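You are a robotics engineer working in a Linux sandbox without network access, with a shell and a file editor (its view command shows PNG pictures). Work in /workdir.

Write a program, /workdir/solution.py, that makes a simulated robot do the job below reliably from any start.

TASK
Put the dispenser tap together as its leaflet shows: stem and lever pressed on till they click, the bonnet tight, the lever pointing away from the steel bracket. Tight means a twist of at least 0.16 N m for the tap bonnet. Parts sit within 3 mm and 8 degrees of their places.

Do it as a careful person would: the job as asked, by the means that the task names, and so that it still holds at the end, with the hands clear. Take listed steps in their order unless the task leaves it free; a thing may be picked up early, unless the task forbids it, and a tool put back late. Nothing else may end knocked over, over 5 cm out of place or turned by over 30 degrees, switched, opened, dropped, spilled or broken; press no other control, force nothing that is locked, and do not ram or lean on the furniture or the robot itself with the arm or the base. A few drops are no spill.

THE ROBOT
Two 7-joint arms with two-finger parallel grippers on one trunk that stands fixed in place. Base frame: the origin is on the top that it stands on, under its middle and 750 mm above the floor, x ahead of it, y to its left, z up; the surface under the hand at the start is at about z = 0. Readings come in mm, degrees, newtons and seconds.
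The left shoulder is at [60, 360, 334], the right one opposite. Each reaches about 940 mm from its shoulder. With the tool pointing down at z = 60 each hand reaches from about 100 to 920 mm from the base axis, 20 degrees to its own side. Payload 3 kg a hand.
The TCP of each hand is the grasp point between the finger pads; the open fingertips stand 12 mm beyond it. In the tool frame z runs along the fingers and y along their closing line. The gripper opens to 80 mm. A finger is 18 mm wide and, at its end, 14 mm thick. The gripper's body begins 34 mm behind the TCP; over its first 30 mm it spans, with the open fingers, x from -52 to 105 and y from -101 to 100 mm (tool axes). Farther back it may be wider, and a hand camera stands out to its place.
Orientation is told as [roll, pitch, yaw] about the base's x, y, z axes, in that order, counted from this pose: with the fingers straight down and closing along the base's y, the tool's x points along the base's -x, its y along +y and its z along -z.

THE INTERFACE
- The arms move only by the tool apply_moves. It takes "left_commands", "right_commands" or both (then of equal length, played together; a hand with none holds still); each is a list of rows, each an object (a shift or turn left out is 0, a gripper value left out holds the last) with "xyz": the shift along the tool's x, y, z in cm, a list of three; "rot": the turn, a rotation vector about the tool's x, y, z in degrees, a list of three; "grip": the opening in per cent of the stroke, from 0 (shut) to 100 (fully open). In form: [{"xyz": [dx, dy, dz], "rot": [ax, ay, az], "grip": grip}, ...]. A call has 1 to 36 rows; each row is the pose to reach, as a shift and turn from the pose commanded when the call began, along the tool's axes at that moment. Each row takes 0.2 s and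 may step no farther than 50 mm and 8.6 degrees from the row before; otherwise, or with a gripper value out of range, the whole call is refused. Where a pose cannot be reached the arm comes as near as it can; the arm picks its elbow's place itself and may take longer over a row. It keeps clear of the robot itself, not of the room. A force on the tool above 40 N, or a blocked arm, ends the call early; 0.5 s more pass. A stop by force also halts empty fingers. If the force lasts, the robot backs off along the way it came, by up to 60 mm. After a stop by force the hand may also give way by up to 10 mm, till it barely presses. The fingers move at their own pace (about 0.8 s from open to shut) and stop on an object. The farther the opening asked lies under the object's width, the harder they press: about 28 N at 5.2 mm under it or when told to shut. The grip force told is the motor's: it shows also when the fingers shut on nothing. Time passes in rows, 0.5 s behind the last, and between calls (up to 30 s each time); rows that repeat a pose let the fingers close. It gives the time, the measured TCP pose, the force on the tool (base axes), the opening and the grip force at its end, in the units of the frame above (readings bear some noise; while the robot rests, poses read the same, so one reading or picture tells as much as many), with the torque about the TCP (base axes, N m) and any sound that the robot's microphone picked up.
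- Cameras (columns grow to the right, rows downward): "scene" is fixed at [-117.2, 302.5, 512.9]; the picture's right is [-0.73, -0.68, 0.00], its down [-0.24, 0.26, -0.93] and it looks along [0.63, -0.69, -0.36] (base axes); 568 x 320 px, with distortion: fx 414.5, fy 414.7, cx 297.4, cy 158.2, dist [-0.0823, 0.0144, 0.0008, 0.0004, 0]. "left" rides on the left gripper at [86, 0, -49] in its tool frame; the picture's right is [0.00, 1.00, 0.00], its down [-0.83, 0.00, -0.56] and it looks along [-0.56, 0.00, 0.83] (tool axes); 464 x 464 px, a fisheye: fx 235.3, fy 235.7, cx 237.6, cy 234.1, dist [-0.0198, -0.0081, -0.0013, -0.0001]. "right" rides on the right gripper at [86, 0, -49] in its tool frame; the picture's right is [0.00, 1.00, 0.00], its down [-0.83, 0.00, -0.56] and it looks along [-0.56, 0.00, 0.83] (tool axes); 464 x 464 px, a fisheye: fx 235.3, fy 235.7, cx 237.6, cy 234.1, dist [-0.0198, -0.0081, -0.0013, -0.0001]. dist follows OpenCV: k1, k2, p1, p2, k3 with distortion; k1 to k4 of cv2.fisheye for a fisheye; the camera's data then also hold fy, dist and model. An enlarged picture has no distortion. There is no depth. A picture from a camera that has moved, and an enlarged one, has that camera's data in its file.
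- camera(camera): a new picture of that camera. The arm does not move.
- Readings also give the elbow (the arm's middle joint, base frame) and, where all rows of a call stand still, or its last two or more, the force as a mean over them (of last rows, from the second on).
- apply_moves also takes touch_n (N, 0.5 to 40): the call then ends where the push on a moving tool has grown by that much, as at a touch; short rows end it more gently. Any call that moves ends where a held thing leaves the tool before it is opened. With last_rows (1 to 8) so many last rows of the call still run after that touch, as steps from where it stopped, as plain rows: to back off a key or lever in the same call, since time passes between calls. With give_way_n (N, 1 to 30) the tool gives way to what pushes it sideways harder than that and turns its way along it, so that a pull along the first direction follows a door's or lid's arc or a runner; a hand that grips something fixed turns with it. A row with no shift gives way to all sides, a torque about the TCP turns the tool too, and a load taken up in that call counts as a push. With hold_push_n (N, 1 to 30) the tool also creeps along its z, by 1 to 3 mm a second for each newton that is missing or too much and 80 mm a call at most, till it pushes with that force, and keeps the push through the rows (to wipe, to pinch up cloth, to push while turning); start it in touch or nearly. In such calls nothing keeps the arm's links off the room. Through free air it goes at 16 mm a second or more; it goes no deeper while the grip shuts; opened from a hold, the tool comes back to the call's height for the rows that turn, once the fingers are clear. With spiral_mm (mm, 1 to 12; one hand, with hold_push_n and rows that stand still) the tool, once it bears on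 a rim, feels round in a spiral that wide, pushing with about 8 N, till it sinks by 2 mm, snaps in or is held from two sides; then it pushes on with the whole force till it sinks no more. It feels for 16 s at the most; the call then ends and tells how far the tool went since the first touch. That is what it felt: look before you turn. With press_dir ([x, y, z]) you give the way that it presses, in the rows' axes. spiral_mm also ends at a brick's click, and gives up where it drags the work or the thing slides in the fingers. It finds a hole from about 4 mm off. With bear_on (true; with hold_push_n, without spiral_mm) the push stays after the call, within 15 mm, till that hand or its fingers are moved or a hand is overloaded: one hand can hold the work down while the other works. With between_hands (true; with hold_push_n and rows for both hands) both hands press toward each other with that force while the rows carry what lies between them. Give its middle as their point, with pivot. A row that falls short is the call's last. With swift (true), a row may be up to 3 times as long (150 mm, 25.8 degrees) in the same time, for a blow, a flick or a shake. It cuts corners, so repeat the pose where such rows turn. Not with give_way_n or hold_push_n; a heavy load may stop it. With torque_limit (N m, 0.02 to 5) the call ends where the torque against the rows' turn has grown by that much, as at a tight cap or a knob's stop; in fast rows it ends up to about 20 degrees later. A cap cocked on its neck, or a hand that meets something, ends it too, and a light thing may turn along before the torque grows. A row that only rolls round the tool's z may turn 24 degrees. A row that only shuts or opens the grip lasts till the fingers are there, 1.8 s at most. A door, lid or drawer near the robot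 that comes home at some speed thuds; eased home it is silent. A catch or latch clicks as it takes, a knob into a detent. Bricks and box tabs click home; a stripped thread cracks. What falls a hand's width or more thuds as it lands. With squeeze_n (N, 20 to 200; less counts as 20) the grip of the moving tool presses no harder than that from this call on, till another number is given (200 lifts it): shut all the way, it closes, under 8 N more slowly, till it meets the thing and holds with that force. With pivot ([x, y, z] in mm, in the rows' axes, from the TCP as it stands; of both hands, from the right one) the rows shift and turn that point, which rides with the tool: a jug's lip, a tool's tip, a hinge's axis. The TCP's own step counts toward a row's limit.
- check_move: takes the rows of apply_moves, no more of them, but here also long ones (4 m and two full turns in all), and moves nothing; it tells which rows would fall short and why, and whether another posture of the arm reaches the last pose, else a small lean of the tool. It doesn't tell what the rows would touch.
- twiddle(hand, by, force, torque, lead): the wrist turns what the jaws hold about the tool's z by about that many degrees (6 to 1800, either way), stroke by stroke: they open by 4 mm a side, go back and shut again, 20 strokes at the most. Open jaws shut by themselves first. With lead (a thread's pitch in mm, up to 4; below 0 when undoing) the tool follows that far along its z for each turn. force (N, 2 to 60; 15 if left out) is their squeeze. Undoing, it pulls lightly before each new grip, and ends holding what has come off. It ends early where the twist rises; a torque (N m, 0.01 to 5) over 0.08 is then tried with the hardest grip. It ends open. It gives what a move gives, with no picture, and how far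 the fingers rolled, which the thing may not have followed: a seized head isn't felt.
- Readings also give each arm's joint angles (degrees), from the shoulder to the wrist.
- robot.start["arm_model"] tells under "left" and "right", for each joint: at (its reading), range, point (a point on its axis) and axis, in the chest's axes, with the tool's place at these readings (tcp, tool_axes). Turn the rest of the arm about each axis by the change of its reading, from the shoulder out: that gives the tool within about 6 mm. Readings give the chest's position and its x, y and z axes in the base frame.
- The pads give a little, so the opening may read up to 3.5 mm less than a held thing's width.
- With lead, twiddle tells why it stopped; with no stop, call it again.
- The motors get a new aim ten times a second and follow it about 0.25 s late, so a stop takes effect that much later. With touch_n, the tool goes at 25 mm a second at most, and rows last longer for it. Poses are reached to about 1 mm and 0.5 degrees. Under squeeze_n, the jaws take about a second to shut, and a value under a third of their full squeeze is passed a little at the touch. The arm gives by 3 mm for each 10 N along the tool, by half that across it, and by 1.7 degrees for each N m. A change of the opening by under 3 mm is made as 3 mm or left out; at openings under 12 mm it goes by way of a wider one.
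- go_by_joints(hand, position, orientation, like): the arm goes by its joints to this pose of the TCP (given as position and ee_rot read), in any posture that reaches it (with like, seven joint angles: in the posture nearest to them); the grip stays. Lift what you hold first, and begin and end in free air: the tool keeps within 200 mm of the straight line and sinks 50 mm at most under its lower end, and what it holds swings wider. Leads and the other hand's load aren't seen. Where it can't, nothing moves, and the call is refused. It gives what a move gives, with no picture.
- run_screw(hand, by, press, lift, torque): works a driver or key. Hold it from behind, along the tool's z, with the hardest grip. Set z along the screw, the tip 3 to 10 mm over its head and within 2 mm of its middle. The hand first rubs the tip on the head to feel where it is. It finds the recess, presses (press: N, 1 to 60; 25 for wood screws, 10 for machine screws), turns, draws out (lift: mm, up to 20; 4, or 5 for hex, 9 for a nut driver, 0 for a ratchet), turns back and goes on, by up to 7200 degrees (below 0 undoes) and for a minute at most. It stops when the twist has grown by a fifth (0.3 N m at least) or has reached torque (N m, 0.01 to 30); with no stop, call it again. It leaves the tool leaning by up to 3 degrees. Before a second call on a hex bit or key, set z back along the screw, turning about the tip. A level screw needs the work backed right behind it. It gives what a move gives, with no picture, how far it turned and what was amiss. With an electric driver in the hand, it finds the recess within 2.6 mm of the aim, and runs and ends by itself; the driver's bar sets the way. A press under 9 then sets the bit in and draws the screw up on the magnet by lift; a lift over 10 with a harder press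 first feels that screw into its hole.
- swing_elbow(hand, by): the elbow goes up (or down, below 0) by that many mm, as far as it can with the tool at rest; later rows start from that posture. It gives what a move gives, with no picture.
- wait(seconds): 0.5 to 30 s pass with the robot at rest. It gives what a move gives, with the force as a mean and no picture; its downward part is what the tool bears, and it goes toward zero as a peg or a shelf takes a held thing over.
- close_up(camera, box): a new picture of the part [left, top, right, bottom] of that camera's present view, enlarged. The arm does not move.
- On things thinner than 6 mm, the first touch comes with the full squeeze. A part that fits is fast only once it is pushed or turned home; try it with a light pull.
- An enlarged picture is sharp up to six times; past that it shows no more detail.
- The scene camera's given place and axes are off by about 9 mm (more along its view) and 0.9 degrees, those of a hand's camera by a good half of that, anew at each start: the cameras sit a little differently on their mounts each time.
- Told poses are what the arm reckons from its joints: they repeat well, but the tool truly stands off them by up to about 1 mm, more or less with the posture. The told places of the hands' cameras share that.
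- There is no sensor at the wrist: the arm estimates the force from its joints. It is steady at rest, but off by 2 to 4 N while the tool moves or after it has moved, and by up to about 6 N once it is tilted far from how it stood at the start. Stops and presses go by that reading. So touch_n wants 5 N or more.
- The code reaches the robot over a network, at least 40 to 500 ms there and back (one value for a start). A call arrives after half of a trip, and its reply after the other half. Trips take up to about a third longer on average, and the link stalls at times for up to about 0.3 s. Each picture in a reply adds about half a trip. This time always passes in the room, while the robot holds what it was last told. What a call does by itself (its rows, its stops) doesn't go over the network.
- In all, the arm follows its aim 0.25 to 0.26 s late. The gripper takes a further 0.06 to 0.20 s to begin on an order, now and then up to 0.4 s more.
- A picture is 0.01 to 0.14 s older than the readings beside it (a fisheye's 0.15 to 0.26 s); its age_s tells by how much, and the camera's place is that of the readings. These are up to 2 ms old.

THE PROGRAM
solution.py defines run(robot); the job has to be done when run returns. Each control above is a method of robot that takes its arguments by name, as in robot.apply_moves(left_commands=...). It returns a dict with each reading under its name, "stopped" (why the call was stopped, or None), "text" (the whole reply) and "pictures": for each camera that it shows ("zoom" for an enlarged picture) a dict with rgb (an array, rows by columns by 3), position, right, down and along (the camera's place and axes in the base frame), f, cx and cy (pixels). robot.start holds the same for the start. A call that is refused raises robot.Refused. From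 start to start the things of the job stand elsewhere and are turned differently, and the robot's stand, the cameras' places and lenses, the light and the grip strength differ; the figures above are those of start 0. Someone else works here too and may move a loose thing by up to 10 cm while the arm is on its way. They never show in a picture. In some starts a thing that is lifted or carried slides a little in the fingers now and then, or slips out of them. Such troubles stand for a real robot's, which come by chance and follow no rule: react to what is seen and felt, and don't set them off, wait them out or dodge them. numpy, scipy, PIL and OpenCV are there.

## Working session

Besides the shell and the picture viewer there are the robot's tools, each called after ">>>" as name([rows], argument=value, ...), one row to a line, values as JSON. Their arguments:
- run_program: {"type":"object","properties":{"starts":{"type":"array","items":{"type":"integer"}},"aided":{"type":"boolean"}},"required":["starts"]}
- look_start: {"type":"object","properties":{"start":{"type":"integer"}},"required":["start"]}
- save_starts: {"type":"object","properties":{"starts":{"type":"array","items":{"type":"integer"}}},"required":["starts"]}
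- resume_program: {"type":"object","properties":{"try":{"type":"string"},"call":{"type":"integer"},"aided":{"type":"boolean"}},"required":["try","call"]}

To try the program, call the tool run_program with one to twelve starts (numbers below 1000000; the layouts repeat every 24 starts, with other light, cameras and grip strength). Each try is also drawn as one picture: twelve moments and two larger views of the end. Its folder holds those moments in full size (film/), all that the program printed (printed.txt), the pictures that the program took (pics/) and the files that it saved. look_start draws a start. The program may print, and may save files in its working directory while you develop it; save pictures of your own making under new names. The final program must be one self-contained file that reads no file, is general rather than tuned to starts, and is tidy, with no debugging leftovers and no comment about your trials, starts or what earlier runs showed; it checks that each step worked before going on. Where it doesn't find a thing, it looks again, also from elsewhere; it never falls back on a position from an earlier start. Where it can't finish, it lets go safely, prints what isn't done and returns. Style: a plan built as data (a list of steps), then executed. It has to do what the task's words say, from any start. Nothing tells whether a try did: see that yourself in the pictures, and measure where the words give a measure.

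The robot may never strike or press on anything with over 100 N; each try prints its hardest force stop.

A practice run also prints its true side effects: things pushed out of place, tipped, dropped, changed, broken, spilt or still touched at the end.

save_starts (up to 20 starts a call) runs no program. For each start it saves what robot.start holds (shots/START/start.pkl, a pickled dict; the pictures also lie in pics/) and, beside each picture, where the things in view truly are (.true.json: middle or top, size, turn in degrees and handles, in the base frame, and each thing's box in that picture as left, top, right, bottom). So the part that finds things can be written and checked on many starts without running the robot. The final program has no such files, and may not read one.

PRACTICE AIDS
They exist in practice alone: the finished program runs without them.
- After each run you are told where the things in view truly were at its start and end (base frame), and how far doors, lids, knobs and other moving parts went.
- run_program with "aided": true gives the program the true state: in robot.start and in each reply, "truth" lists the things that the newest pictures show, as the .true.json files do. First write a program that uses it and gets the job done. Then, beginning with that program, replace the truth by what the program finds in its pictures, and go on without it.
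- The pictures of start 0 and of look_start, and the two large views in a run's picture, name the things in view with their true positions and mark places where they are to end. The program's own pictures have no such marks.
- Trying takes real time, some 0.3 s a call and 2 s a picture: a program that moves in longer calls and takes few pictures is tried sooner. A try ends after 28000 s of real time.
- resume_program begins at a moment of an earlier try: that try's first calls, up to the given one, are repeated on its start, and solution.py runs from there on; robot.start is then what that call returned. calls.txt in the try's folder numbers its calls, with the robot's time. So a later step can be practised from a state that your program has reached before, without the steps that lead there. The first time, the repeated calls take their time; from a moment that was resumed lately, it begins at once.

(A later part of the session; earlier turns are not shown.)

```bash
cd /workdir && cat src/g_arm.py src/h_eye.py
```

```text
# ---------------------------------------------------------------- moving the arm

DOWN = np.diag([-1.0, 1, -1])


def tool_axes(roll, pitch, yaw):
    return Rotation.from_euler("xyz", [roll, pitch, yaw], degrees=True).as_matrix() @ DOWN


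class Arm:
    """The right arm: its latest readings, the pose that it was last told and its moves."""

    def __init__(self, robot):
        self.robot, self.clicks = robot, 0
        self.note(robot.start)

    def note(self, reply, aim=None):
        self.tool = pose(reply["right_position"], tool_axes(*reply["right_ee_rot"]))
        self.joints = np.array(reply["right_joint angles"])
        self.force, self.torque = np.array(reply["right_wrist_force"]), np.array(reply["right_torque"])
        self.opening, self.squeeze = reply["right_opening"], reply["right_grip_force"]
        self.stopped = reply["stopped"]
        self.aim = self.tool if aim is None or self.stopped else aim
        self.clicks += any("snap" in line or "click" in line for line in reply["text"].splitlines() if "heard" in line)

    def play(self, tools, opening=None, **options):
        steps = [inverse(self.aim) @ tool for tool in tools]
        grip = {} if opening is None else {"grip": float(np.clip(opening / 0.8, 0, 100))}
        rows = [{"xyz": (s[:3, 3] / 10).tolist(), "rot": turn_of(s[:3, :3]).tolist(), **grip} for s in steps]
        self.note(self.robot.apply_moves(right_commands=rows, **options), tools[-1])

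    def open(self, opening):
        self.play([self.aim] * 2, opening)

    def move(self, goal, step=8.0, turn_step=5.0, **options):
        """Goes straight to the pose, step mm to a row."""
        step = max(step, np.linalg.norm(goal[:3, 3] - self.aim[:3, 3]) / 32)
        self.play(between(self.aim, goal, step, turn_step) + [goal], **options)

    def approach(self, goal, shares=(0.5, 0.8, 1)):
        """Goes gently to the pose in legs, each making up for the lag of the last; False if it meets something."""
        start = self.tool
        for share in shares:
            tool = nudged(start, share * difference(start, goal))
            for _ in range(2):
                self.move(nudged(tool, np.clip(difference(self.tool, self.aim), -1.5, 1.5)), 3, touch_n=7)
                if not self.stopped:
                    break
            else:
                return False
        return True

    def sink(self, depth, limit, step):
        """Goes down in short steps, yielding sideways, till it is that deep, pushes with that force or hears a click.

        Gives the push at the end.
        """
        free, floor, clicks = self.force, self.tool[2, 3] - depth, self.clicks
        for _ in range(int((depth + limit / 3) / step) + 2):
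            push, left = self.force - free, self.tool[2, 3] - floor
            if push[2] > limit or left < 0.3 or self.clicks > clicks:
                break
            aside = push * (1, 1, 0)
            self.move(shifted(self.aim, 0.1 * unit(aside) * max(np.linalg.norm(aside) - 2.5, 0) - Z * min(step, left + 0.3)))
            if self.stopped:
                break
        return self.force[2] - free[2]

    def relax(self):
        self.move(self.tool)

    def take_posture(self, joints):
        """Goes by the joints or, where the robot finds no way for that, along the tool's path."""
        tool = tool_at(joints)
        orientation = Rotation.from_matrix(tool[:3, :3] @ DOWN).as_euler("xyz", degrees=True)
        try:
            self.note(self.robot.go_by_joints(hand="right", position=tool[:3, 3].tolist(),
                                              orientation=orientation.tolist(), like=joints.tolist()), tool)
        except self.robot.Refused:
            self.play(tool_at(np.linspace(self.joints, joints, 31)[1:]))


# ---------------------------------------------------------------- the hand's camera

class Pads:
    """The edges of the finger pads that the camera sees, as a model in the tool's frame."""

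    LINES = np.array([((6.73, 2.04, 11.05), (7.2, 8.54, 10.84)), ((-8.82, 1.01, -5.55), (-8.71, 7.01, -5.75)),
                      ((8.89, 9.48, -5), (8.77, 9.49, 8)), ((7.51, 8.05, -6.11), (-7.5, 8.08, -6.11)),
                      ((-8.71, 0.06, -5.5), (-8.6, 0, -1.01))])

    def seen(self, view, frame):
        runs = (self.LINES[:, 1] - self.LINES[:, 0]).repeat(10, axis=0)
        points = np.linspace(self.LINES[:, 0], self.LINES[:, 1], 10, axis=1).reshape(-1, 3) + Y * view.opening / 2
        points, runs = (np.vstack([a, a * (1, -1, 1)]) for a in (points, runs))
        shown = view.frames(carry(frame, points))
        return points[shown], unit(runs[shown]), np.linalg.norm(runs[shown], axis=1) / 9


def aimed(place, target, yaw):
    """The tool's pose that has the camera at the place, looking at the target, its picture's foot toward yaw."""
    along = unit(np.subtract(target, place))
    right = unit(np.cross(heading(yaw), along))
    return pose(place, np.c_[right, np.cross(along, right), along]) @ inverse(MOUNT)


class Eye:
    """Takes pictures with the right hand's camera and keeps the estimate of how it is mounted."""

    def __init__(self, robot, arm):
        self.robot, self.arm, self.mount = robot, arm, MOUNT
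        self.lens = View(robot.start["pictures"]["right"], np.eye(4), 80, np.eye(4))

    def view(self, picture):
        axes = np.c_[picture["right"], picture["down"], picture["along"]] @ MOUNT[:3, :3].T
        tool = pose(self.arm.tool[:3, 3], Rotation.from_matrix(axes).as_matrix())
        return View(picture, tool, self.arm.opening, self.mount)

    def wide(self):
        return self.view(self.robot.camera(camera="right")["pictures"]["right"])

    def patch(self, middle, half):
        """An enlarged picture of a square of sight lines, given by their slopes to the camera's axis."""
        corners = box(middle[0] + half * np.array([-1, 1]), middle[1] + half * np.array([-1, 1]), [1])
        u, v = self.lens.project(corners).T.reshape(2, 2, 2)
        last = len(self.lens.rgb) - 1
        left, top = np.clip([u[0].max(), v[:, 0].max()], 0, last - 24)
        right, bottom = np.clip([u[1].min(), v[:, 1].min()], [left + 24, top + 24], last)
        reply = self.robot.close_up(camera="right", box=[int(round(a)) for a in (left, top, right, bottom)])
        return self.view(reply["pictures"]["zoom"])

    def close(self, points, border):
        """An enlarged picture of the points, with a border of so many mm."""
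        points = carry(inverse(self.arm.tool @ self.mount), points)
        depth = np.maximum(points[:, 2:], 20)
        slopes = np.clip(points[:, :2] / depth, -1.3, 1.3)
        low, high = (slopes - border / depth).min(0), (slopes + border / depth).max(0)
        return self.patch((low + high) / 2, max((high - low).max() / 2, 0.17))

    def place_by_pads(self, views):
        """Finds where the camera sits from pictures of the fingers; gives the share of their edges that fits."""
        local = [View(view.picture, np.eye(4), view.opening, MOUNT) for view in views]
        sight = unit(-MOUNT[:3, 3])
        sideways = grid(9, 0.9) @ np.array([Y, np.cross(sight, Y), sight])
        found = search(Pads(), local, [pose(sight * d) for d in range(-21, 22, 2)], sideways, 0.9, 4)
        frame, support = max((fit(Pads(), local, f, springs(20, 20, 20, 0.01, 0.01, 0.01), [2, 1.2, 0.8, 0.5, 0.4])
                              for f in found), key=lambda result: result[1])
        self.mount = inverse(frame) @ MOUNT
        return support
```

```bash
cd /workdir && cat src/j_plan.py
```

```text
# ---------------------------------------------------------------- planning grips and ways

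HOVER, TRAVEL_GAP, TAP_LEVEL = 45.0, 18.0, 45.0
# Costs: of setting a part down to grip it anew, of a plan that is good enough to look no further, and of a rough grip.
REGRIP, FAIR, ROUGH = 8.0, 14.0, 34.0
NOTHING = (np.inf, None)


def first(pair):
    return pair[0]


def cheapest(options, price, slack=0.0):
    """The best, give or take the slack, of rising (least cost, option) pairs; price gives the further cost and outcome."""
    best = NOTHING
    for least, option in options:
        if least + slack >= best[0]:
            break
        further, result = price(option)
        if least + further < best[0]:
            best = (least + further, result)
    return best


def joint_cost(path, near=None):
    """For each posture, a cost for being near a joint's limit, and far from the other posture."""
    ease = np.minimum(np.minimum(joint_room(path), 171 - path[:, 3]), 20)
    change = 0 if near is None else np.maximum(abs(path - near).max(1) - 60, 0) / 60
    return np.where(ease > 3.5, 25 / np.maximum(ease, 1) - 1.25, np.inf) + change


def room_cost(solids, path):
    room = np.minimum(links_gap(solids, path), 25)
    return np.where(room > 0, 30 / (np.maximum(room, 0) + 5) - 1, np.inf)


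def posture_for(solids, tools, near):
    """The cost of the handiest posture from which the arm can follow the tool poses, and that posture."""
    found = postures(tools[-1], 5)
    found = found[joint_cost(found) < np.inf]
    if not len(found):
        return NOTHING
    costs = joint_cost(found, near) + room_cost(solids, found)

    def price(index):
        path = np.vstack([found[index], *follow(found[index], tools[-2::-1])])
        strain = joint_cost(path) + room_cost(solids, path)
        return strain.max() - strain[0] + max(abs(np.diff(path, axis=0)).max(initial=0) - 8, 0), path[-1]

    return cheapest([(costs[i], i) for i in np.argsort(costs)[:18:3]], price, 0.7)


class Reach:
    """A way for the hand to come down to a pose: against which direction, from which height and posture, how far open.

    lean is a turn that the hand starts with and gives up as it comes down.
    """

    def __init__(self, goal, up, hover, joints, opening, lean=np.zeros(3)):
        self.goal, self.up, self.hover, self.joints, self.opening = goal, up, hover, joints, opening
        self.way = np.r_[up, lean / hover]

    def above(self, height):
        return nudged(self.goal, self.way * height)

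    def height_of(self, tool):
        return (tool - self.goal)[:3, 3] @ self.up


def descent(tool, up, heights):
    return [shifted(tool, up * height) for height in heights]


def way_in(solids, tool, ups, hover, width, passing, give):
    """The cost, goal, direction and opening for bringing the hand to the pose, short by up to give where it must be.

    width is the opening on the part, passing the least that gets past it.
    """
    for play in (10, 5):
        opening = min(passing + play, 80)
        closing = np.linspace(width, opening, int((opening - width) / 24) + 2)
        lifts = np.linspace(0, give, 13)
        lifts = lifts[HAND_CORNERS.gaps(solids, descent(tool, ups[0], lifts), opening, 1) >= SLIT]
        goals = (shifted(tool, ups[0] * lift) for lift in lifts)
        goal = next((g for g in goals if FINE_HAND.gaps(solids, [g], closing, 1).min() >= SLIT), None)
        if goal is None or opening < passing + 4:
            continue
        rooms = [FINE_HAND.gaps(solids, descent(goal, up, hover * np.array([0.1, 0.22, 0.4, 0.65, 1])), opening, 4) for up in ups]
        room, up = max(((r.min() + r[-1] / 4 - 1, up) for r, up in zip(rooms, ups) if r.min() >= SLIT), key=first, default=(-9, None))
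        if room > (2 if play > 5 else -9):
            return (10 - play) / 3 + 1.5 * (4 - room) + 2 * (goal - tool)[2, 3] / give, (goal, up, opening)
    return NOTHING


def spins(part, frame):
    """The poses that are the same to a part."""
    if not part.round:
        return frame[None]
    sides = [frame, frame @ pose(Z * 12, DOWN)] if part is SPRING else [frame]
    upright = abs(frame[2, 2]) > 0.995
    return np.array([spun(side, yaw_of(side[0 if upright else 2, :3]) + by)
                     for side in sides for by in np.arange(0, 360, 7.5 if upright else 15)])


def settled(part, frame):
    """The pose into which a part drops when it is let go just over the table."""
    same, up = max(itertools.product(spins(part, frame), part.rests), key=lambda pair: pair[0][2, :3] @ pair[1])
    return part.lying(swing(same[:3, :3] @ up, Z) @ same[:3, :3], carry(frame, part.middle) * (1, 1, 0))


def holds(frames, grip):
    """Those of a lying part's poses in which the grip comes from above, and a cost for the hand's slant in each."""
    rises = np.clip(frames[:, 2, :3] @ grip.tool[:3, :3], -1, 1)
    lean, skew = np.degrees(np.arccos(-rises[:, 2])), np.degrees(np.arcsin(abs(rises[:, 1])))
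    fit_ = (lean < 62) & (skew < 42)
    return frames[fit_], (lean / 20 + skew / 8)[fit_]


def free_places(solids, tap, near):
    """A few places on the bare table with room round them for the fingers and the hand, each with a cost."""
    places = box(np.arange(220, 521, 15), tap[1, 3] + np.arange(-270, 166, 15), [0])
    low, high = (gap(solids, places[:, None] + height * Z, enough=room) for height, room in ((10, 70), (55, 125)))
    costs = (-low / 8 - high / 10 + np.maximum(340 - np.linalg.norm((places - SHOULDER)[:, :2], axis=1), 0) / 20
             + np.linalg.norm(places - near, axis=1) / 200)
    found = []
    for index in np.argsort(costs):
        if low[index] > 36 and len(found) < 6 and all(np.linalg.norm(places[index] - p) > 55 for _, p in found):
            found.append((costs[index], places[index]))
    return [(cost - found[0][0], place) for cost, place in found]


def roomy(solids, options):
    """Of (cost, tool pose, opening, option) rows, the costs and options that leave the hand room, the cheapest first."""
    options = sorted(options, key=first)
    for start in range(0, len(options), 200):
        some = options[start:start + 200]
        for hand in (HAND_CORNERS, COARSE_HAND):
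            if some:
                _, tools, openings, _ = zip(*some)
                some = list(itertools.compress(some, hand.gaps(solids, tools, openings, 1) >= SLIT))
        yield from ((cost, option) for cost, _, _, option in some)


def pinched(local, aside=0.0, deeper=0.0, half=8.5):
    """For each row of points in the tool's frame, the least and the greatest y of those between the pads."""
    between_pads = (abs(local[..., 0] - aside) < half) & (local[..., 2] < 11.5 + deeper)
    return np.where(between_pads, local[..., 1], 40).min(1), np.where(between_pads, local[..., 1], -40).max(1)


def rough_grips(solids, part, frame):
    """Ways to take a cramped part anyhow, found by drawing hand poses ever closer round the best so far.

    A draw is the hand's yaw, skew and pitch and the place of its pads; one finger may sweep the part along.
    """
    points, middle = carry(frame, part.skin), carry(frame, part.middle)
    sweep_cost = 0.2 if points[:, 2].min() < 1.5 and middle[2] < 13 else 0.8

    def rate(draws):
        yaws = about(2, np.radians(draws[:, 0]))
        tools = np.tile(np.eye(4), (len(draws), 1, 1))
        tools[:, :3, :3] = yaws @ about(0, np.radians(draws[:, 1])) @ about(1, np.radians(draws[:, 2])) @ DOWN
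        tools[:, :3, 3] = middle + (yaws @ draws[:, 3:, None])[..., 0] - 7 * tools[:, :3, 2]
        local = (points - tools[:, None, :3, 3]) @ tools[:, :3, :3]
        low, high = pinched(local)
        left, right, shallow, deep = (np.diff(pinched(local, *by), axis=0)[0] for by in ((-2.5,), (2.5,), (0, -2), (0, 2)))
        opening = 2 * abs(np.array(pinched(local, 0, 30, 12))).max(0) + 5.5
        room = np.minimum(*(COARSE_HAND.gaps(solids, tools, o, 3) for o in (np.minimum(opening, 80), np.maximum(high - low, 0))))
        sweep = (low + high) / 2
        jam = gap(solids, points[::4] + 2 * Z - (sweep[:, None] * tools[:, :3, 1] * (1, 1, 0))[:, None], enough=0)
        cost = (abs(left - right) + deep - shallow + np.maximum(5 - high + low, 0) + abs(sweep) * sweep_cost - jam
                + abs(draws[:, 1:4]) @ (0.4, 0.05, 0.3) + 2 * (3 - room) + 15 * np.maximum(SLIT + 0.3 - room, 0)
                + 15 * np.maximum(opening - 81, 0))
        return cost, tools, high - low, sweep

    chance, found = np.random.default_rng(0), []
    for yaw, pitch in itertools.product(range(0, 360, 30), (-25, 25)):
        best = np.array([yaw, 0, pitch, 0, 0, 0]) + chance.normal(size=(80, 6)) * (12, 4, 16, 5, 10, 3)
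        for _ in range(12):
            draws = np.vstack([best[:10], chance.multivariate_normal(best.mean(0), 2 * np.cov(best.T) + 0.05 * np.eye(6), 70)])
            cost, tools, widths, sweeps = rate(draws)
            best, index = draws[np.argsort(cost)[:14]], cost.argmin()
        tool = tools[index]
        point = carry(inverse(frame) @ tool, (0, sweeps[index], 7))
        found.append((cost[index], (Grip(point, inverse(frame) @ tool, max(widths[index], 5), give=1.5, rough=True), tool)))
    return sorted((option for option in found if option[0] < 45), key=first)


class Planner:
    """Plans how to get one part into the tap. Each plan is a cost and an outcome; spoilt tool poses cost more."""

    def __init__(self, world, part, near, spoilt):
        self.world, self.part, self.near, self.spoilt = world, part, near, spoilt
        self.solids = world.solids(but=part)
        self.fitting, self.setting_down = map(functools.cache, (self.fitting, self.setting_down))
        self.places = free_places(self.solids[1:], world.tap, tool_at(near)[:3, 3])
        self.rests = [(cost + 3 * rank, frame, self.going_on(frame, rank)) for cost, place in self.places
                      for rank, up in enumerate(part.rests) for frame in part.resting(up, range(0, 360, 30), place)]

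    def reach(self, tool, ups, hover, width, passing, give):
        cost, way = way_in(self.solids, tool, ups, hover, width, passing, give)
        if way is None:
            return NOTHING
        goal, up, opening = way
        hover = max(hover - (goal - tool)[2, 3], 20)
        strain, joints = posture_for(self.solids, descent(goal, up, np.linspace(hover, 0, 4)), self.near)
        alike = [np.linalg.norm(difference(goal, other) / (12, 12, 12, 25, 25, 25)) < 1 for other in self.spoilt]
        return cost + strain + 8 * sum(alike), Reach(goal, up, hover, joints, opening)

    def on_table(self, frame, grip, tool, give):
        """The reach for a lying part: from straight above or along the fingers."""
        ups = [unit(Z - tool[:3, 1] * tool[2, 1]), -tool[:3, 2]]
        ups = [Z] if frame[2, 3] > TAP_LEVEL else ups if angle(*ups) > 8 else ups[:1]
        local = carry_each(np.array([inverse(t) @ frame for up in ups for t in descent(tool, up, range(0, 25, 4))]), self.part.skin)
        passing = 2 * abs(local[(abs(local[..., 0]) < 11) & (local[..., 2] < 13.5), 1]).max(initial=0)
        return self.reach(tool, ups, HOVER, grip.width, max(passing, grip.width), give)

    def at_tap(self, tools, hover, width, give):
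        """The reach for the handiest of some tool poses over the tap."""
        costs = [joint_cost(postures(tool, 8), self.near).min(initial=np.inf) for tool in tools]
        return cheapest([(costs[i], i) for i in np.argsort(costs)],
                        lambda i: shifted_cost(self.reach(tools[i], [Z], hover, width, width, give), -costs[i]), 3)

    def fitting(self, grip):
        """The reach that puts the part, held in that grip, into the tap."""
        part = self.part
        tools = [tool for tool in spins(part, self.world.in_tap(part.landing))[::2] @ grip.tool
                 if angle(tool[:3, 2], -Z) < 100 and abs(tool[2, 1]) < 0.7]
        if grip.rough or not tools:
            return NOTHING
        low_camera = max(45 - carry(tools[0], MOUNT[:3, 3])[2] + tools[0][2, 3], 0) / 10
        return shifted_cost(self.at_tap(tools, part.brink + 20 - part.landing, grip.width, max(part.fall, 0.1)), low_camera)

    def from_above(self, height, width, aside=0):
        """The reach that has the lowest edge of the fingertips at that height, aside of the tap's axis."""
        down = pose(self.world.in_tap(height)[:3, 3], DOWN)
        tools = [spun(down, yaw) @ pose(axes=turn(pitch * Y)) @ pose((6.5 * np.sign(pitch), aside, -12))
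                 for yaw in range(0, 360, 30) for pitch in (0, -14, 14)]
        return self.at_tap(tools, 20, width, 0.1)

    def turning(self, height, width, stroke):
        """The reach that has the fingers round the tap's axis, the wrist wound back so that it can roll by the stroke."""
        def leaned(joints, yaw):
            reach = Reach(tool_at(joints), Z, HOVER, None, width, 10 * heading(yaw))
            path = follow(joints, [reach.above(height) for height in np.linspace(0, HOVER, 4)[1:]])
            reach.joints = path[-1]
            return (joint_cost(path) + room_cost(self.solids, path)).max(), reach

        def price(joints):
            tools = [spun(tool_at(joints), by) for by in np.linspace(0, stroke, 11)]
            if FINE_HAND.gaps(self.solids, tools, width, 1).min() < SLIT:
                return NOTHING
            return min((leaned(joints, yaw) for yaw in range(0, 360, 60)), key=first)

        starts = postures(pose(self.world.in_tap(height + 12)[:3, 3], DOWN), 3)
        starts[:, 6] = JOINT_RANGE[6].mean() - stroke / 3
        costs = joint_cost(starts, self.near) + room_cost(self.solids, starts)
        return cheapest([(costs[i], starts[i]) for i in np.argsort(costs)[:30:2]], price)

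    def going_on(self, frame, rank=0):
        """A function that gives the cost of going on from a pose of rest."""
        return functools.cache(lambda: min(self.pick(frame, self.fitting, FAIR)[0], 30 + 10 * rank))

    def laying(self, grip, rests, give):
        """The reach for the best of some (cost, pose, cost of going on) in which to lay the part down."""
        def price(option):
            frame, onward = option
            cost, reach = self.on_table(frame, grip, frame @ grip.tool, give)
            return NOTHING if cost == np.inf else (cost + onward(), reach)

        options = [(REGRIP + cost, shifted(frame @ grip.tool, give * Z), grip.width + 5, (frame, onward))
                   for cost, frame, onward in rests]
        return cheapest(itertools.islice(roomy(self.solids, options), 80), price, FAIR)

    def setting_down(self, grip):
        """Lays the part down as it comes to rest by itself."""
        return self.laying(grip, [(cost + slant, same, onward) for cost, frame, onward in self.rests if not grip.rough
                                  for same, slant in zip(*holds(spins(self.part, frame)[::2], grip))], 3)

    def putting_back(self, grip, up):
        """Lays the part down with that direction of the tool upward, however it then topples."""
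        axes = swing(grip.tool[:3, :3] @ up, Z)
        frames = [(cost, self.part.lying(turn(yaw * Z) @ axes, place)) for cost, place in self.places for yaw in range(0, 360, 20)]
        return self.laying(grip, [(cost, frame, self.going_on(settled(self.part, frame))) for cost, frame in frames], 10)

    def pick(self, frame, onward, limit=np.inf):
        """The part's pose, the grip and the reach for picking it up; onward plans the grip's use."""
        frames, options, known = spins(self.part, frame), [], {}
        for grip in self.part.grips:
            for (same, slant), twist in itertools.product(zip(*holds(frames, grip)), grip.twists):
                cost = grip.cost + slant + abs(twist) / 6
                if cost < limit:
                    tool = pivoted(same @ grip.tool, carry(same, grip.point), about(2, np.radians(twist)))
                    options.append((cost, shifted(tool, grip.give * Z), grip.width + 5, (same, grip, tool)))

        def price(option):
            same, grip, tool = option
            cost, reach = NOTHING if known.get(grip) == np.inf else self.on_table(same, grip, tool, grip.give)
            if cost < np.inf:
                known[grip] = onward(grip)[0]
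            return cost + known.get(grip, 0), (same, grip, reach)

        return cheapest(roomy(self.solids, options), price, 4 if onward == self.fitting else FAIR + REGRIP)

    def grab(self, frame):
        """The same for a rough grip."""
        def price(option):
            grip, tool = option
            cost, reach = self.on_table(frame, grip, tool, grip.give)
            return ROUGH + cost, (frame, grip, reach)

        return cheapest(rough_grips(self.solids, self.part, frame), price, ROUGH + 4)

    def best_pick(self, frame):
        best = self.pick(frame, self.fitting)
        if best[0] > FAIR + REGRIP:
            best = min(best, self.pick(frame, self.setting_down), key=first)
        return best if best[0] < ROUGH + FAIR else min(best, self.grab(frame), key=first)


def shifted_cost(plan, by):
    return plan[0] + by, plan[1]


def route(solids, start, goal, opening, load):
    """Postures that lead from one to the other while the arm, and the points of its load, keep clear."""
    def gaps(path):
        tools = tool_at(path)
        least = np.minimum(links_gap(solids, path) + 10, COARSE_HAND.gaps(solids, tools, opening, TRAVEL_GAP))
        return np.minimum(least, gap(solids, carry_each(tools, load), enough=TRAVEL_GAP)) if len(load) else least

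    def farthest(a, b):
        """The last posture on the way from a to b up to which all is clear."""
        path = np.linspace(a, b, int(abs(b - a).max() / 2.5) + 2)
        needed = np.minimum((slack + 0.25 * abs(path[:, None] - ends).max(2)).min(1), TRAVEL_GAP)
        for k in range(1, len(path), 8):
            blocked = np.flatnonzero(gaps(path[k:k + 8]) < needed[k:k + 8])
            if len(blocked):
                return path[k + blocked[0] - 1]
        return b

    def grow(tree, target):
        way = min(tree, key=lambda way: np.linalg.norm((way[-1] - target) * (1, 1, 1, 1, 0.6, 0.6, 0.4)))
        reached = farthest(way[-1], target)
        if reached is not target:
            reached = way[-1] + 0.8 * (reached - way[-1])
        tree.append(way + [reached])
        return tree[-1]

    ends = np.array([start, goal])
    slack = np.minimum(gaps(ends) - 1.5, 8)
    chance, trees = np.random.default_rng(0), ([[start]], [[goal]])
    ways = [start], grow(trees[1], start)
    for count in range(1500):
        if ways[0][-1] is ways[1][-1]:
            way, steps = ways[0] + ways[1][-2::-1], [start]
            while steps[-1] is not goal:
                after = next(i for i, posture in enumerate(way) if posture is steps[-1]) + 1
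                steps.append(next((p for p in way[:after:-1] if farthest(steps[-1], p) is p), way[after]))
            return steps[1:]
        side = count % 2
        via = ends[side] + chance.uniform() ** 2 * (ends[1 - side] - ends[side]) + chance.normal(0, min(10 + count / 6, 60), 7)
        way = grow(trees[side], np.clip(via, JOINT_RANGE[:, 0] + 6, JOINT_RANGE[:, 1] - 6))
        ways = (way, grow(trees[1 - side], way[-1]))[::1 - 2 * side]
    raise Failed("there is no clear way for the arm")
```

```bash
cd /workdir && cat src/k_hand.py src/l_job.py
```

```text
# ---------------------------------------------------------------- looking, picking and placing

LEFT_PARKING = (500, 250, 400)
# Anything may lie on the table, so the hand travels above this.
CLUTTER = Solid([box((-400, 1400), (-1400, 900), (-200, 28))])
# Where to try for a hole that was missed: along the camera's line of sight, and across it.
HOPS = ((0, 0), (1.5, 0), (-1.5, 0), (3, 0), (-3, 0), (0.8, 1.4), (-0.8, -1.4), (0.8, -1.4), (-0.8, 1.4))
TOUCH, PRESS_HELD, PRESS_ON_TOP = 4.5, 24, 28
THREAD_PITCH, STROKE, TIGHT = 1.5, 120, 0.16


class Worker:
    """The right arm with its camera, its picture of the table and what it holds."""

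    def __init__(self, robot):
        self.robot, self.arm, self.world = robot, Arm(robot), World()
        self.eye = Eye(robot, self.arm)
        self.part, self.grip, self.taken_upright, self.reach = None, None, None, None
        self.spoilt, self.clicked, self.maybe_in_tap = [], set(), set()
        self.stations, self.tap_sightings = itertools.cycle(STATIONS), 0

    # -- getting about

    def planner(self, part):
        return Planner(self.world, part, self.arm.joints, self.spoilt)

    def held(self):
        """The pose of the part in the hand."""
        return self.arm.tool @ inverse(self.grip.tool)

    def check_hold(self):
        part, grip = self.part, self.grip
        if part is None:
            return
        low, high = (3, 80) if grip.rough else (max(grip.width - 4.5 - (part.soft or 0), 3), grip.width + 2.5)
        if self.arm.squeeze < 1 or not low < self.arm.opening < high:
            self.part = None
            raise Failed(f"the {part.name} is not in the fingers")

    def rise(self):
        """Takes the hand back up the way that it came down."""
        if self.reach is not None:
            left = self.reach.hover - self.reach.height_of(self.arm.tool)
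            if left > 3:
                self.arm.move(nudged(self.arm.tool, self.reach.way * left), 6)
            self.reach = None

    def travel(self, joints, opening=None):
        """Takes the arm to a posture by a way that is clear."""
        self.rise()
        if opening is not None:
            self.arm.open(opening)
        load = np.zeros((0, 3)) if self.part is None else carry(inverse(self.grip.tool), self.part.skin)
        for goal in route(self.world.solids() + [CLUTTER], self.arm.joints, joints, self.arm.opening, load):
            start = self.arm.joints
            for posture in np.linspace(start, goal, int(abs(goal - start).max() / 45) + 2)[1:]:
                self.arm.take_posture(posture)
                self.check_hold()
                if self.arm.stopped:
                    raise Failed("the arm met something on its way")

    def come_over(self, reach):
        if reach is None:
            raise Failed("the hand has no room to work there")
        self.travel(reach.joints, reach.opening if self.part is None else None)
        self.reach = reach
        self.arm.move(reach.above(reach.hover))

    def let_go(self):
        self.arm.open(max(self.reach.opening, self.arm.opening + 6))
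        self.part = None
        self.rise()

    def park_left_hand(self):
        reply = self.robot.wait(seconds=0.5)
        way = tool_axes(*reply["left_ee_rot"])[2] * (LEFT_PARKING[2] - reply["left_position"][2]) / 10
        self.robot.apply_moves(left_commands=[{"xyz": (way * share).tolist()} for share in np.linspace(0.125, 1, 8)])
        reply = self.robot.go_by_joints(hand="left", position=list(LEFT_PARKING), orientation=[0, 0, 0])
        if np.linalg.norm(np.subtract(reply["left_position"], LEFT_PARKING)) > 30:
            raise Failed("the left hand did not get there")

    # -- looking

    def stand_at(self, station):
        found = postures(aimed(*station))
        found = found[(abs(found[:, 0]) < 90) & (abs(found[:, 2]) < 90)]
        joints = found[abs(link_frames(found)[:, 3, 1, 3] - SHOULDER[1] - 20).argmin()]
        self.travel(joints) if self.world.fixed else self.arm.take_posture(joints)

    def pictures_from(self, station):
        self.stand_at(station)
        return self.eye.wide(), [self.eye.patch(middle, TILE_HALF) for middle in TILES]

    def pads_view(self):
        side = self.arm.opening / 2 + 10
        return self.eye.close(carry(self.arm.tool, box((-9, 9), (-side, side), (-6, 12))), 6)

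    def first_survey(self):
        """Finds the tap and, with its help, the true seat of the camera; then all else."""
        pads, pictures = [], []
        for opening in (30, 80):
            self.arm.open(opening)
            pads.append(self.pads_view())
        for station in next(self.stations):
            pictures.append(self.pictures_from(station))
            pads.append(self.pads_view())
        views = pads + [view for wide, tiles in pictures for view in [wide, *tiles]]
        if self.eye.place_by_pads(pads) < 0.35:
            raise Failed("the fingers do not show as they should")
        for view in views:
            view.set_mount(self.eye.mount)
        stations = [Station(*p) for p in pictures]
        tap, tap_views = find_tap(stations, self.world.read_room(stations))
        self.eye.mount, self.world.tap = calibrate(self.eye.mount, tap, tap_views, pads)
        for view in views:
            view.set_mount(self.eye.mount)
        self.world.read([Station(*p) for p in pictures])

    def seek(self, part):
        """Surveys the table anew, from one set of standpoints after another, till the part's place is known."""
        for stations in STATIONS:
            if part not in self.world.places:
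                self.rise()
                self.arm.open(80)
                self.world.read([Station(*self.pictures_from(station)) for station in stations])
        if part not in self.world.places:
            self.maybe_in_tap.add(part)
            raise Failed(f"the {part.name} is not to be seen")

    def view_of(self, points, border, but):
        view = self.eye.close(points, border)
        view.blockers += self.world.blockers(but)
        return view

    def look_closely(self, part):
        """Corrects a lying part's pose by a close picture, unless it is hidden; forgets the pose if it is not there."""
        frame = self.world.places.pop(part)
        middle, points = carry(frame, part.middle), carry(frame, part.skin)
        view = self.view_of(points, 14, part)
        if view.shows(points).mean() > 0.4:
            guesses = [pivoted(frame, middle, turn(by * Z)) for by in (0, -8, 8, -16, 16)]
            guesses = [frame] + search(part.shape, [view], guesses, grid(8, 1), 1, 2)
            found, support = or_leaning(part, [view], *max((fit_part(part, [view], g, 2, 0.3) for g in guesses), key=last))
            if support < 0.48:
                raise Failed(f"the {part.name} is not where it was")
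            frame = part.unspun(found, frame)
        self.world.places[part] = frame

    def look_at_held(self, lifted=True):
        """Measures how the part sits in the fingers; gives how far that is from what was thought, and the picture."""
        part, tool, before = self.part, self.arm.tool, self.held()
        points = carry(before, part.skin)
        if np.linalg.norm(before[:2, 3] - self.world.tap[:2, 3]) < 15 and before[2, 3] < part.brink + 12:
            points = np.vstack([points, carry(self.world.tap, lathe((14, 55), (14, RIM)))])
        view = self.view_of(points, 10, part)
        frame, support = fit_held(part, view, before, self.grip, lifted)
        frame = frame if support > part.sure - 0.25 else before
        self.grip = self.grip.like(inverse(frame) @ tool)
        view.blockers = [view.blockers[0], (part.shape, frame)]
        return abs(difference(before, frame) / (1, 1, 1, 2, 2, 2)).max(), view

    def tap_in(self, view):
        """The tap's pose as this close picture has it; the mean of all such becomes the pose to go by."""
        world = self.world
        view.blockers += [(part.shape, frame) for part, frame in world.parts()]
        frame, support = fit(TAP, [view], world.tap, springs(1, 1, 0.3, 0.02, 0.02, 0.1), [2.5, 2, 1.3, 1, 0.7, 0.5])
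        if support < 0.3:
            return world.tap
        self.tap_sightings += 1
        world.tap = shifted(world.tap, (frame - world.tap)[:3, 3] / (self.tap_sightings + 0.5))
        return frame

    def look_in_tap(self, part):
        """The part's height in the tap, or None if it is not seen to sit straight there from either of two sides."""
        world, tap, views = self.world, self.world.tap, []
        world.places.pop(part, None)
        self.maybe_in_tap.add(part)
        planner = Planner(world, part, self.arm.joints, [])
        for _ in range(2):
            world.seated[part] = part.landing
            try:
                self.come_over(planner.from_above(max(part.brink, part.landing + part.top) + 4, 50)[1])
                planner.spoilt += [spun(self.reach.goal, by) for by in range(-60, 61, 15)]
                view = self.eye.close(carry(tap, lathe((16, 55), (16, 100), (16 if part.round else 42, 100))), 6)
                view.set_mount(inverse(view.tool) @ tap @ inverse(self.tap_in(view)) @ view.camera)
            finally:
                del world.seated[part]
            view.blockers[1:] = [(BORE, tap)] + [(other.shape, frame) for other, frame in world.parts()]
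            views.append(view)
            frame = fit_in_tap(part, views, tap)
            if frame is not None:
                off = difference(part.unspun(spun(tap, 180), frame), frame)
                if max(abs(off[:2])) < 2.5 and off[2] < part.landing + 2 and max(abs(off[3:])) < 6:
                    world.seated[part] = off[2]
                    return off[2]
        self.maybe_in_tap.discard(part)
        if frame is not None:
            world.places[part] = frame
        return None

    # -- handling the parts

    def pick_up(self, part):
        """Comes down on the part, following it by close pictures, grips it and lifts it."""
        arm, world = self.arm, self.world
        self.seek(part)
        plan = self.planner(part).best_pick(world.places[part])[1]
        if plan is None:
            del world.places[part]
            raise Failed(f"the hand has no room round the {part.name}")
        planned, grip, reach = plan
        world.places[part], goal = planned, reach.goal
        self.come_over(reach)
        for lower in (False, True):
            if lower:
                arm.move(reach.above(22))
            self.look_closely(part)
            middle, change = carry(planned, part.middle), difference(planned, world.places[part])
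            shift = carry(world.places[part], part.middle) - middle
            if np.linalg.norm(shift) > 4 or np.linalg.norm(change[3:]) > 9:
                return
            reach.goal = shifted(pivoted(goal, middle, turn(Z * change[5])), shift)
        frame = world.places.pop(part)
        self.spoilt.append(reach.goal)
        if not arm.approach(reach.goal) and reach.height_of(arm.tool) > 2.5:
            raise Failed(f"a finger met something beside the {part.name}")
        arm.open(0 if part.soft is None else grip.width - part.soft)
        point, closing = carry(frame, grip.point), arm.tool[:3, 1]
        frame = pivoted(frame, point, swing((frame @ grip.tool)[:3, 1], closing))
        frame = shifted(frame, closing * ((arm.tool[:3, 3] - point) @ closing))
        self.part, self.grip, self.taken_upright = part, grip.like(inverse(frame) @ arm.tool), arm.tool[2, :3]
        try:
            self.check_hold()
        except Failed:
            arm.open(reach.opening)
            raise
        self.look_at_held(lifted=False)
        self.rise()
        self.check_hold()
        self.spoilt.pop()

    def lay_down(self, plan):
        """Sets the held part down as planned or, with no plan, in a roomy place as it was taken."""
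        part = self.part
        plan = plan or self.planner(part).putting_back(self.grip, self.taken_upright)[1]
        self.come_over(plan)
        self.look_at_held()
        self.arm.move(plan.above(22))
        lowest = carry(plan.goal @ inverse(self.grip.tool), part.skin)[:, 2].min()
        self.arm.approach(shifted(plan.goal, Z * max(0.5 - lowest, -1)))
        self.check_hold()
        self.world.places[part] = settled(part, self.held())
        self.let_go()

    def bring(self, part):
        """Brings the part over the tap in a grip that lets it go in, laying it down to grip it anew where need be."""
        for _ in range(12):
            if self.part is None:
                self.pick_up(part)
                continue
            planner = self.planner(part)
            cost, reach = planner.fitting(self.grip)
            other_cost, other = NOTHING if cost < FAIR + REGRIP else planner.setting_down(self.grip)
            if reach is None or other_cost < cost:
                self.lay_down(other)
                continue
            self.come_over(reach)
            if self.look_at_held()[0] < 2:
                return
        raise Failed(f"no good grip on the {part.name} came about")

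    def feel_in(self, part):
        """Lowers the held part into the tap, trying round about if it comes down beside its hole."""
        arm, world = self.arm, self.world

        def tool_for(height, place):
            return part.unspun(pose(place + height * Z, world.in_tap(0)[:3, :3]), self.held()) @ self.grip.tool

        lift = np.clip((self.reach.goal @ inverse(self.grip.tool))[2, 3] - part.landing, 0, part.fall)
        for along, across in HOPS:
            arm.move(tool_for(part.brink + 14, world.tap[:3, 3]), 6)
            arm.move(tool_for(part.brink + 9, world.tap[:3, 3]))
            self.check_hold()
            moved, view = self.look_at_held()
            if moved > 4:
                raise Failed(f"the {part.name} has slid in the fingers")
            sight = unit((self.held()[:3, 3] - view.eye) * (1, 1, 0))
            place = self.tap_in(view)[:3, 3] * (1, 1, 0) + along * sight + across * np.cross(Z, sight)
            arm.approach(tool_for(part.brink + 1.5, place), (0.6, 1))
            arm.sink(self.held()[2, 3] - part.landing - lift, TOUCH, 1.5)
            self.check_hold()
            if self.held()[2, 3] < part.entered:
                return
            arm.move(shifted(arm.tool, Z * (part.brink + 5 - self.held()[2, 3])), 4)
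        raise Failed(f"the {part.name} does not go in")

    def press(self, part, force, depth):
        """Pushes down till the part clicks, and a little more; gives the push that was reached."""
        clicks = self.arm.clicks
        push = self.arm.sink(depth, force, 0.8)
        if self.arm.clicks > clicks:
            self.clicked.add(part)
            self.arm.move(shifted(self.arm.aim, -0.5 * Z))
        self.arm.relax()
        return push

    def put_in(self, part):
        if self.part is None and part in self.maybe_in_tap and self.look_in_tap(part) is not None:
            return
        self.bring(part)
        self.maybe_in_tap.add(part)
        clicks = self.arm.clicks
        self.feel_in(part)
        if self.arm.clicks > clicks:
            self.clicked.add(part)
        elif part.clicks:
            self.press(part, PRESS_HELD, 6)
        else:
            self.arm.relax()
        self.let_go()
        if self.look_in_tap(part) is None:
            raise Failed(f"the {part.name} does not sit in the tap")

    def press_home(self, part):
        """Presses on top of the part with a fingertip, if it has not clicked in the grip."""
        if part in self.clicked:
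            return
        if part not in self.world.seated:
            self.put_in(part)
            return self.press_home(part)
        top = part.landing + part.top
        reach = self.planner(part).from_above(top, 0, 7.5)[1]
        self.come_over(reach)
        self.arm.open(0)
        self.arm.approach(reach.above(4))
        push = self.press(part, PRESS_ON_TOP, 9)
        height = self.look_in_tap(part)
        if height is None or part not in self.clicked and (push < PRESS_ON_TOP or height > part.seat + 1):
            raise Failed(f"the {part.name} did not click")

    def roll(self, degrees, lead, **options):
        """Rolls the hand about its axis, following a thread of that pitch; gives how far it got."""
        start = self.arm.tool
        goal = spun(shifted(self.arm.aim, -Z * lead * degrees / 360), degrees)
        self.arm.move(goal, turn_step=12 if lead else 20, **options)
        return -difference(start, self.arm.tool)[5]

    def twist(self):
        """Turns on in small steps; gives the mean twist that the fingers bear."""
        twists = []
        for _ in range(8):
            self.roll(3, 0)
            twists.append(self.arm.torque[2])
        return np.mean(twists[2:])

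    def screw_down(self, part):
        """Turns the part, stroke by stroke, till the fingers slip on it at a twist that counts as tight."""
        arm, world = self.arm, self.world
        if part not in world.seated:
            self.put_in(part)
        height = world.seated[part]
        self.come_over(self.planner(part).turning(height + 3, 46, STROKE)[1])
        start = self.reach.goal
        arm.move(self.reach.above(20))
        if not arm.approach(start):
            raise Failed(f"a finger met something beside the {part.name}")
        for _ in range(16):
            arm.open(0)
            if abs(arm.opening - 35.5) > 2.5:
                arm.open(self.reach.opening)
                raise Failed(f"the {part.name} is not in the fingers")
            began, turned, twist = arm.tool[:3, 3], 0, 0
            while turned < STROKE - 30 and twist < TIGHT + 0.02:
                turned += max(self.roll(STROKE - 20 - turned, THREAD_PITCH, torque_limit=0.2), 5)
                if arm.stopped or height < part.seat + 0.5:
                    twist, turned = self.twist(), turned + 24
            height = max(height - turned * THREAD_PITCH / 360, part.seat)
            start = pose((*(began + arm.tool[:3, 3])[:2] / 2, height + 15), start[:3, :3])
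            arm.open(self.reach.opening)
            if twist > TIGHT + 0.02:
                height = self.look_in_tap(part)
                if height is None or height > part.seat + 1.5:
                    raise Failed(f"the {part.name} is stiff but not down")
                return
            arm.move(start, turn_step=20)
        self.look_in_tap(part)
        raise Failed(f"the {part.name} does not get tight")

    def withdraw(self):
        """Lays down what is still held and takes the hand up and away."""
        if self.part is not None:
            self.lay_down(None)
        self.stand_at(STATIONS[0][0])


# ---------------------------------------------------------------- the job

PLAN = (
    ("move the left hand out of the way", Worker.park_left_hand),
    ("find the tap and its parts", Worker.first_survey),
    ("put the seal cup into the body", Worker.put_in, CUP),
    ("put the stem into the seal cup", Worker.put_in, STEM),
    ("press the stem till it clicks", Worker.press_home, STEM),
    ("put the spring over the stem", Worker.put_in, SPRING),
    ("put the bonnet on the body", Worker.put_in, BONNET),
    ("screw the bonnet tight", Worker.screw_down, BONNET),
    ("put the lever on the stem, pointing away from the bracket", Worker.put_in, LEVER),
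    ("press the lever till it clicks", Worker.press_home, LEVER),
)
LAST_STEP = ("take the hand away", Worker.withdraw)
ATTEMPTS = 7


def carry_out(worker, aim, action, *things):
    """Tries a step till it works or the attempts are spent; tells which."""
    for _ in range(ATTEMPTS):
        try:
            action(worker, *things)
            return True
        except (Failed, worker.robot.Refused) as trouble:
            print(f"While trying to {aim}: {trouble}")
    return False


def run(robot):
    worker = Worker(robot)
    left = list(itertools.dropwhile(lambda step: carry_out(worker, *step), PLAN))
    if not carry_out(worker, *LAST_STEP):
        left.append(LAST_STEP)
    print("Not done: " + "; ".join(step[0] for step in left) if left else "The tap is assembled.")
```

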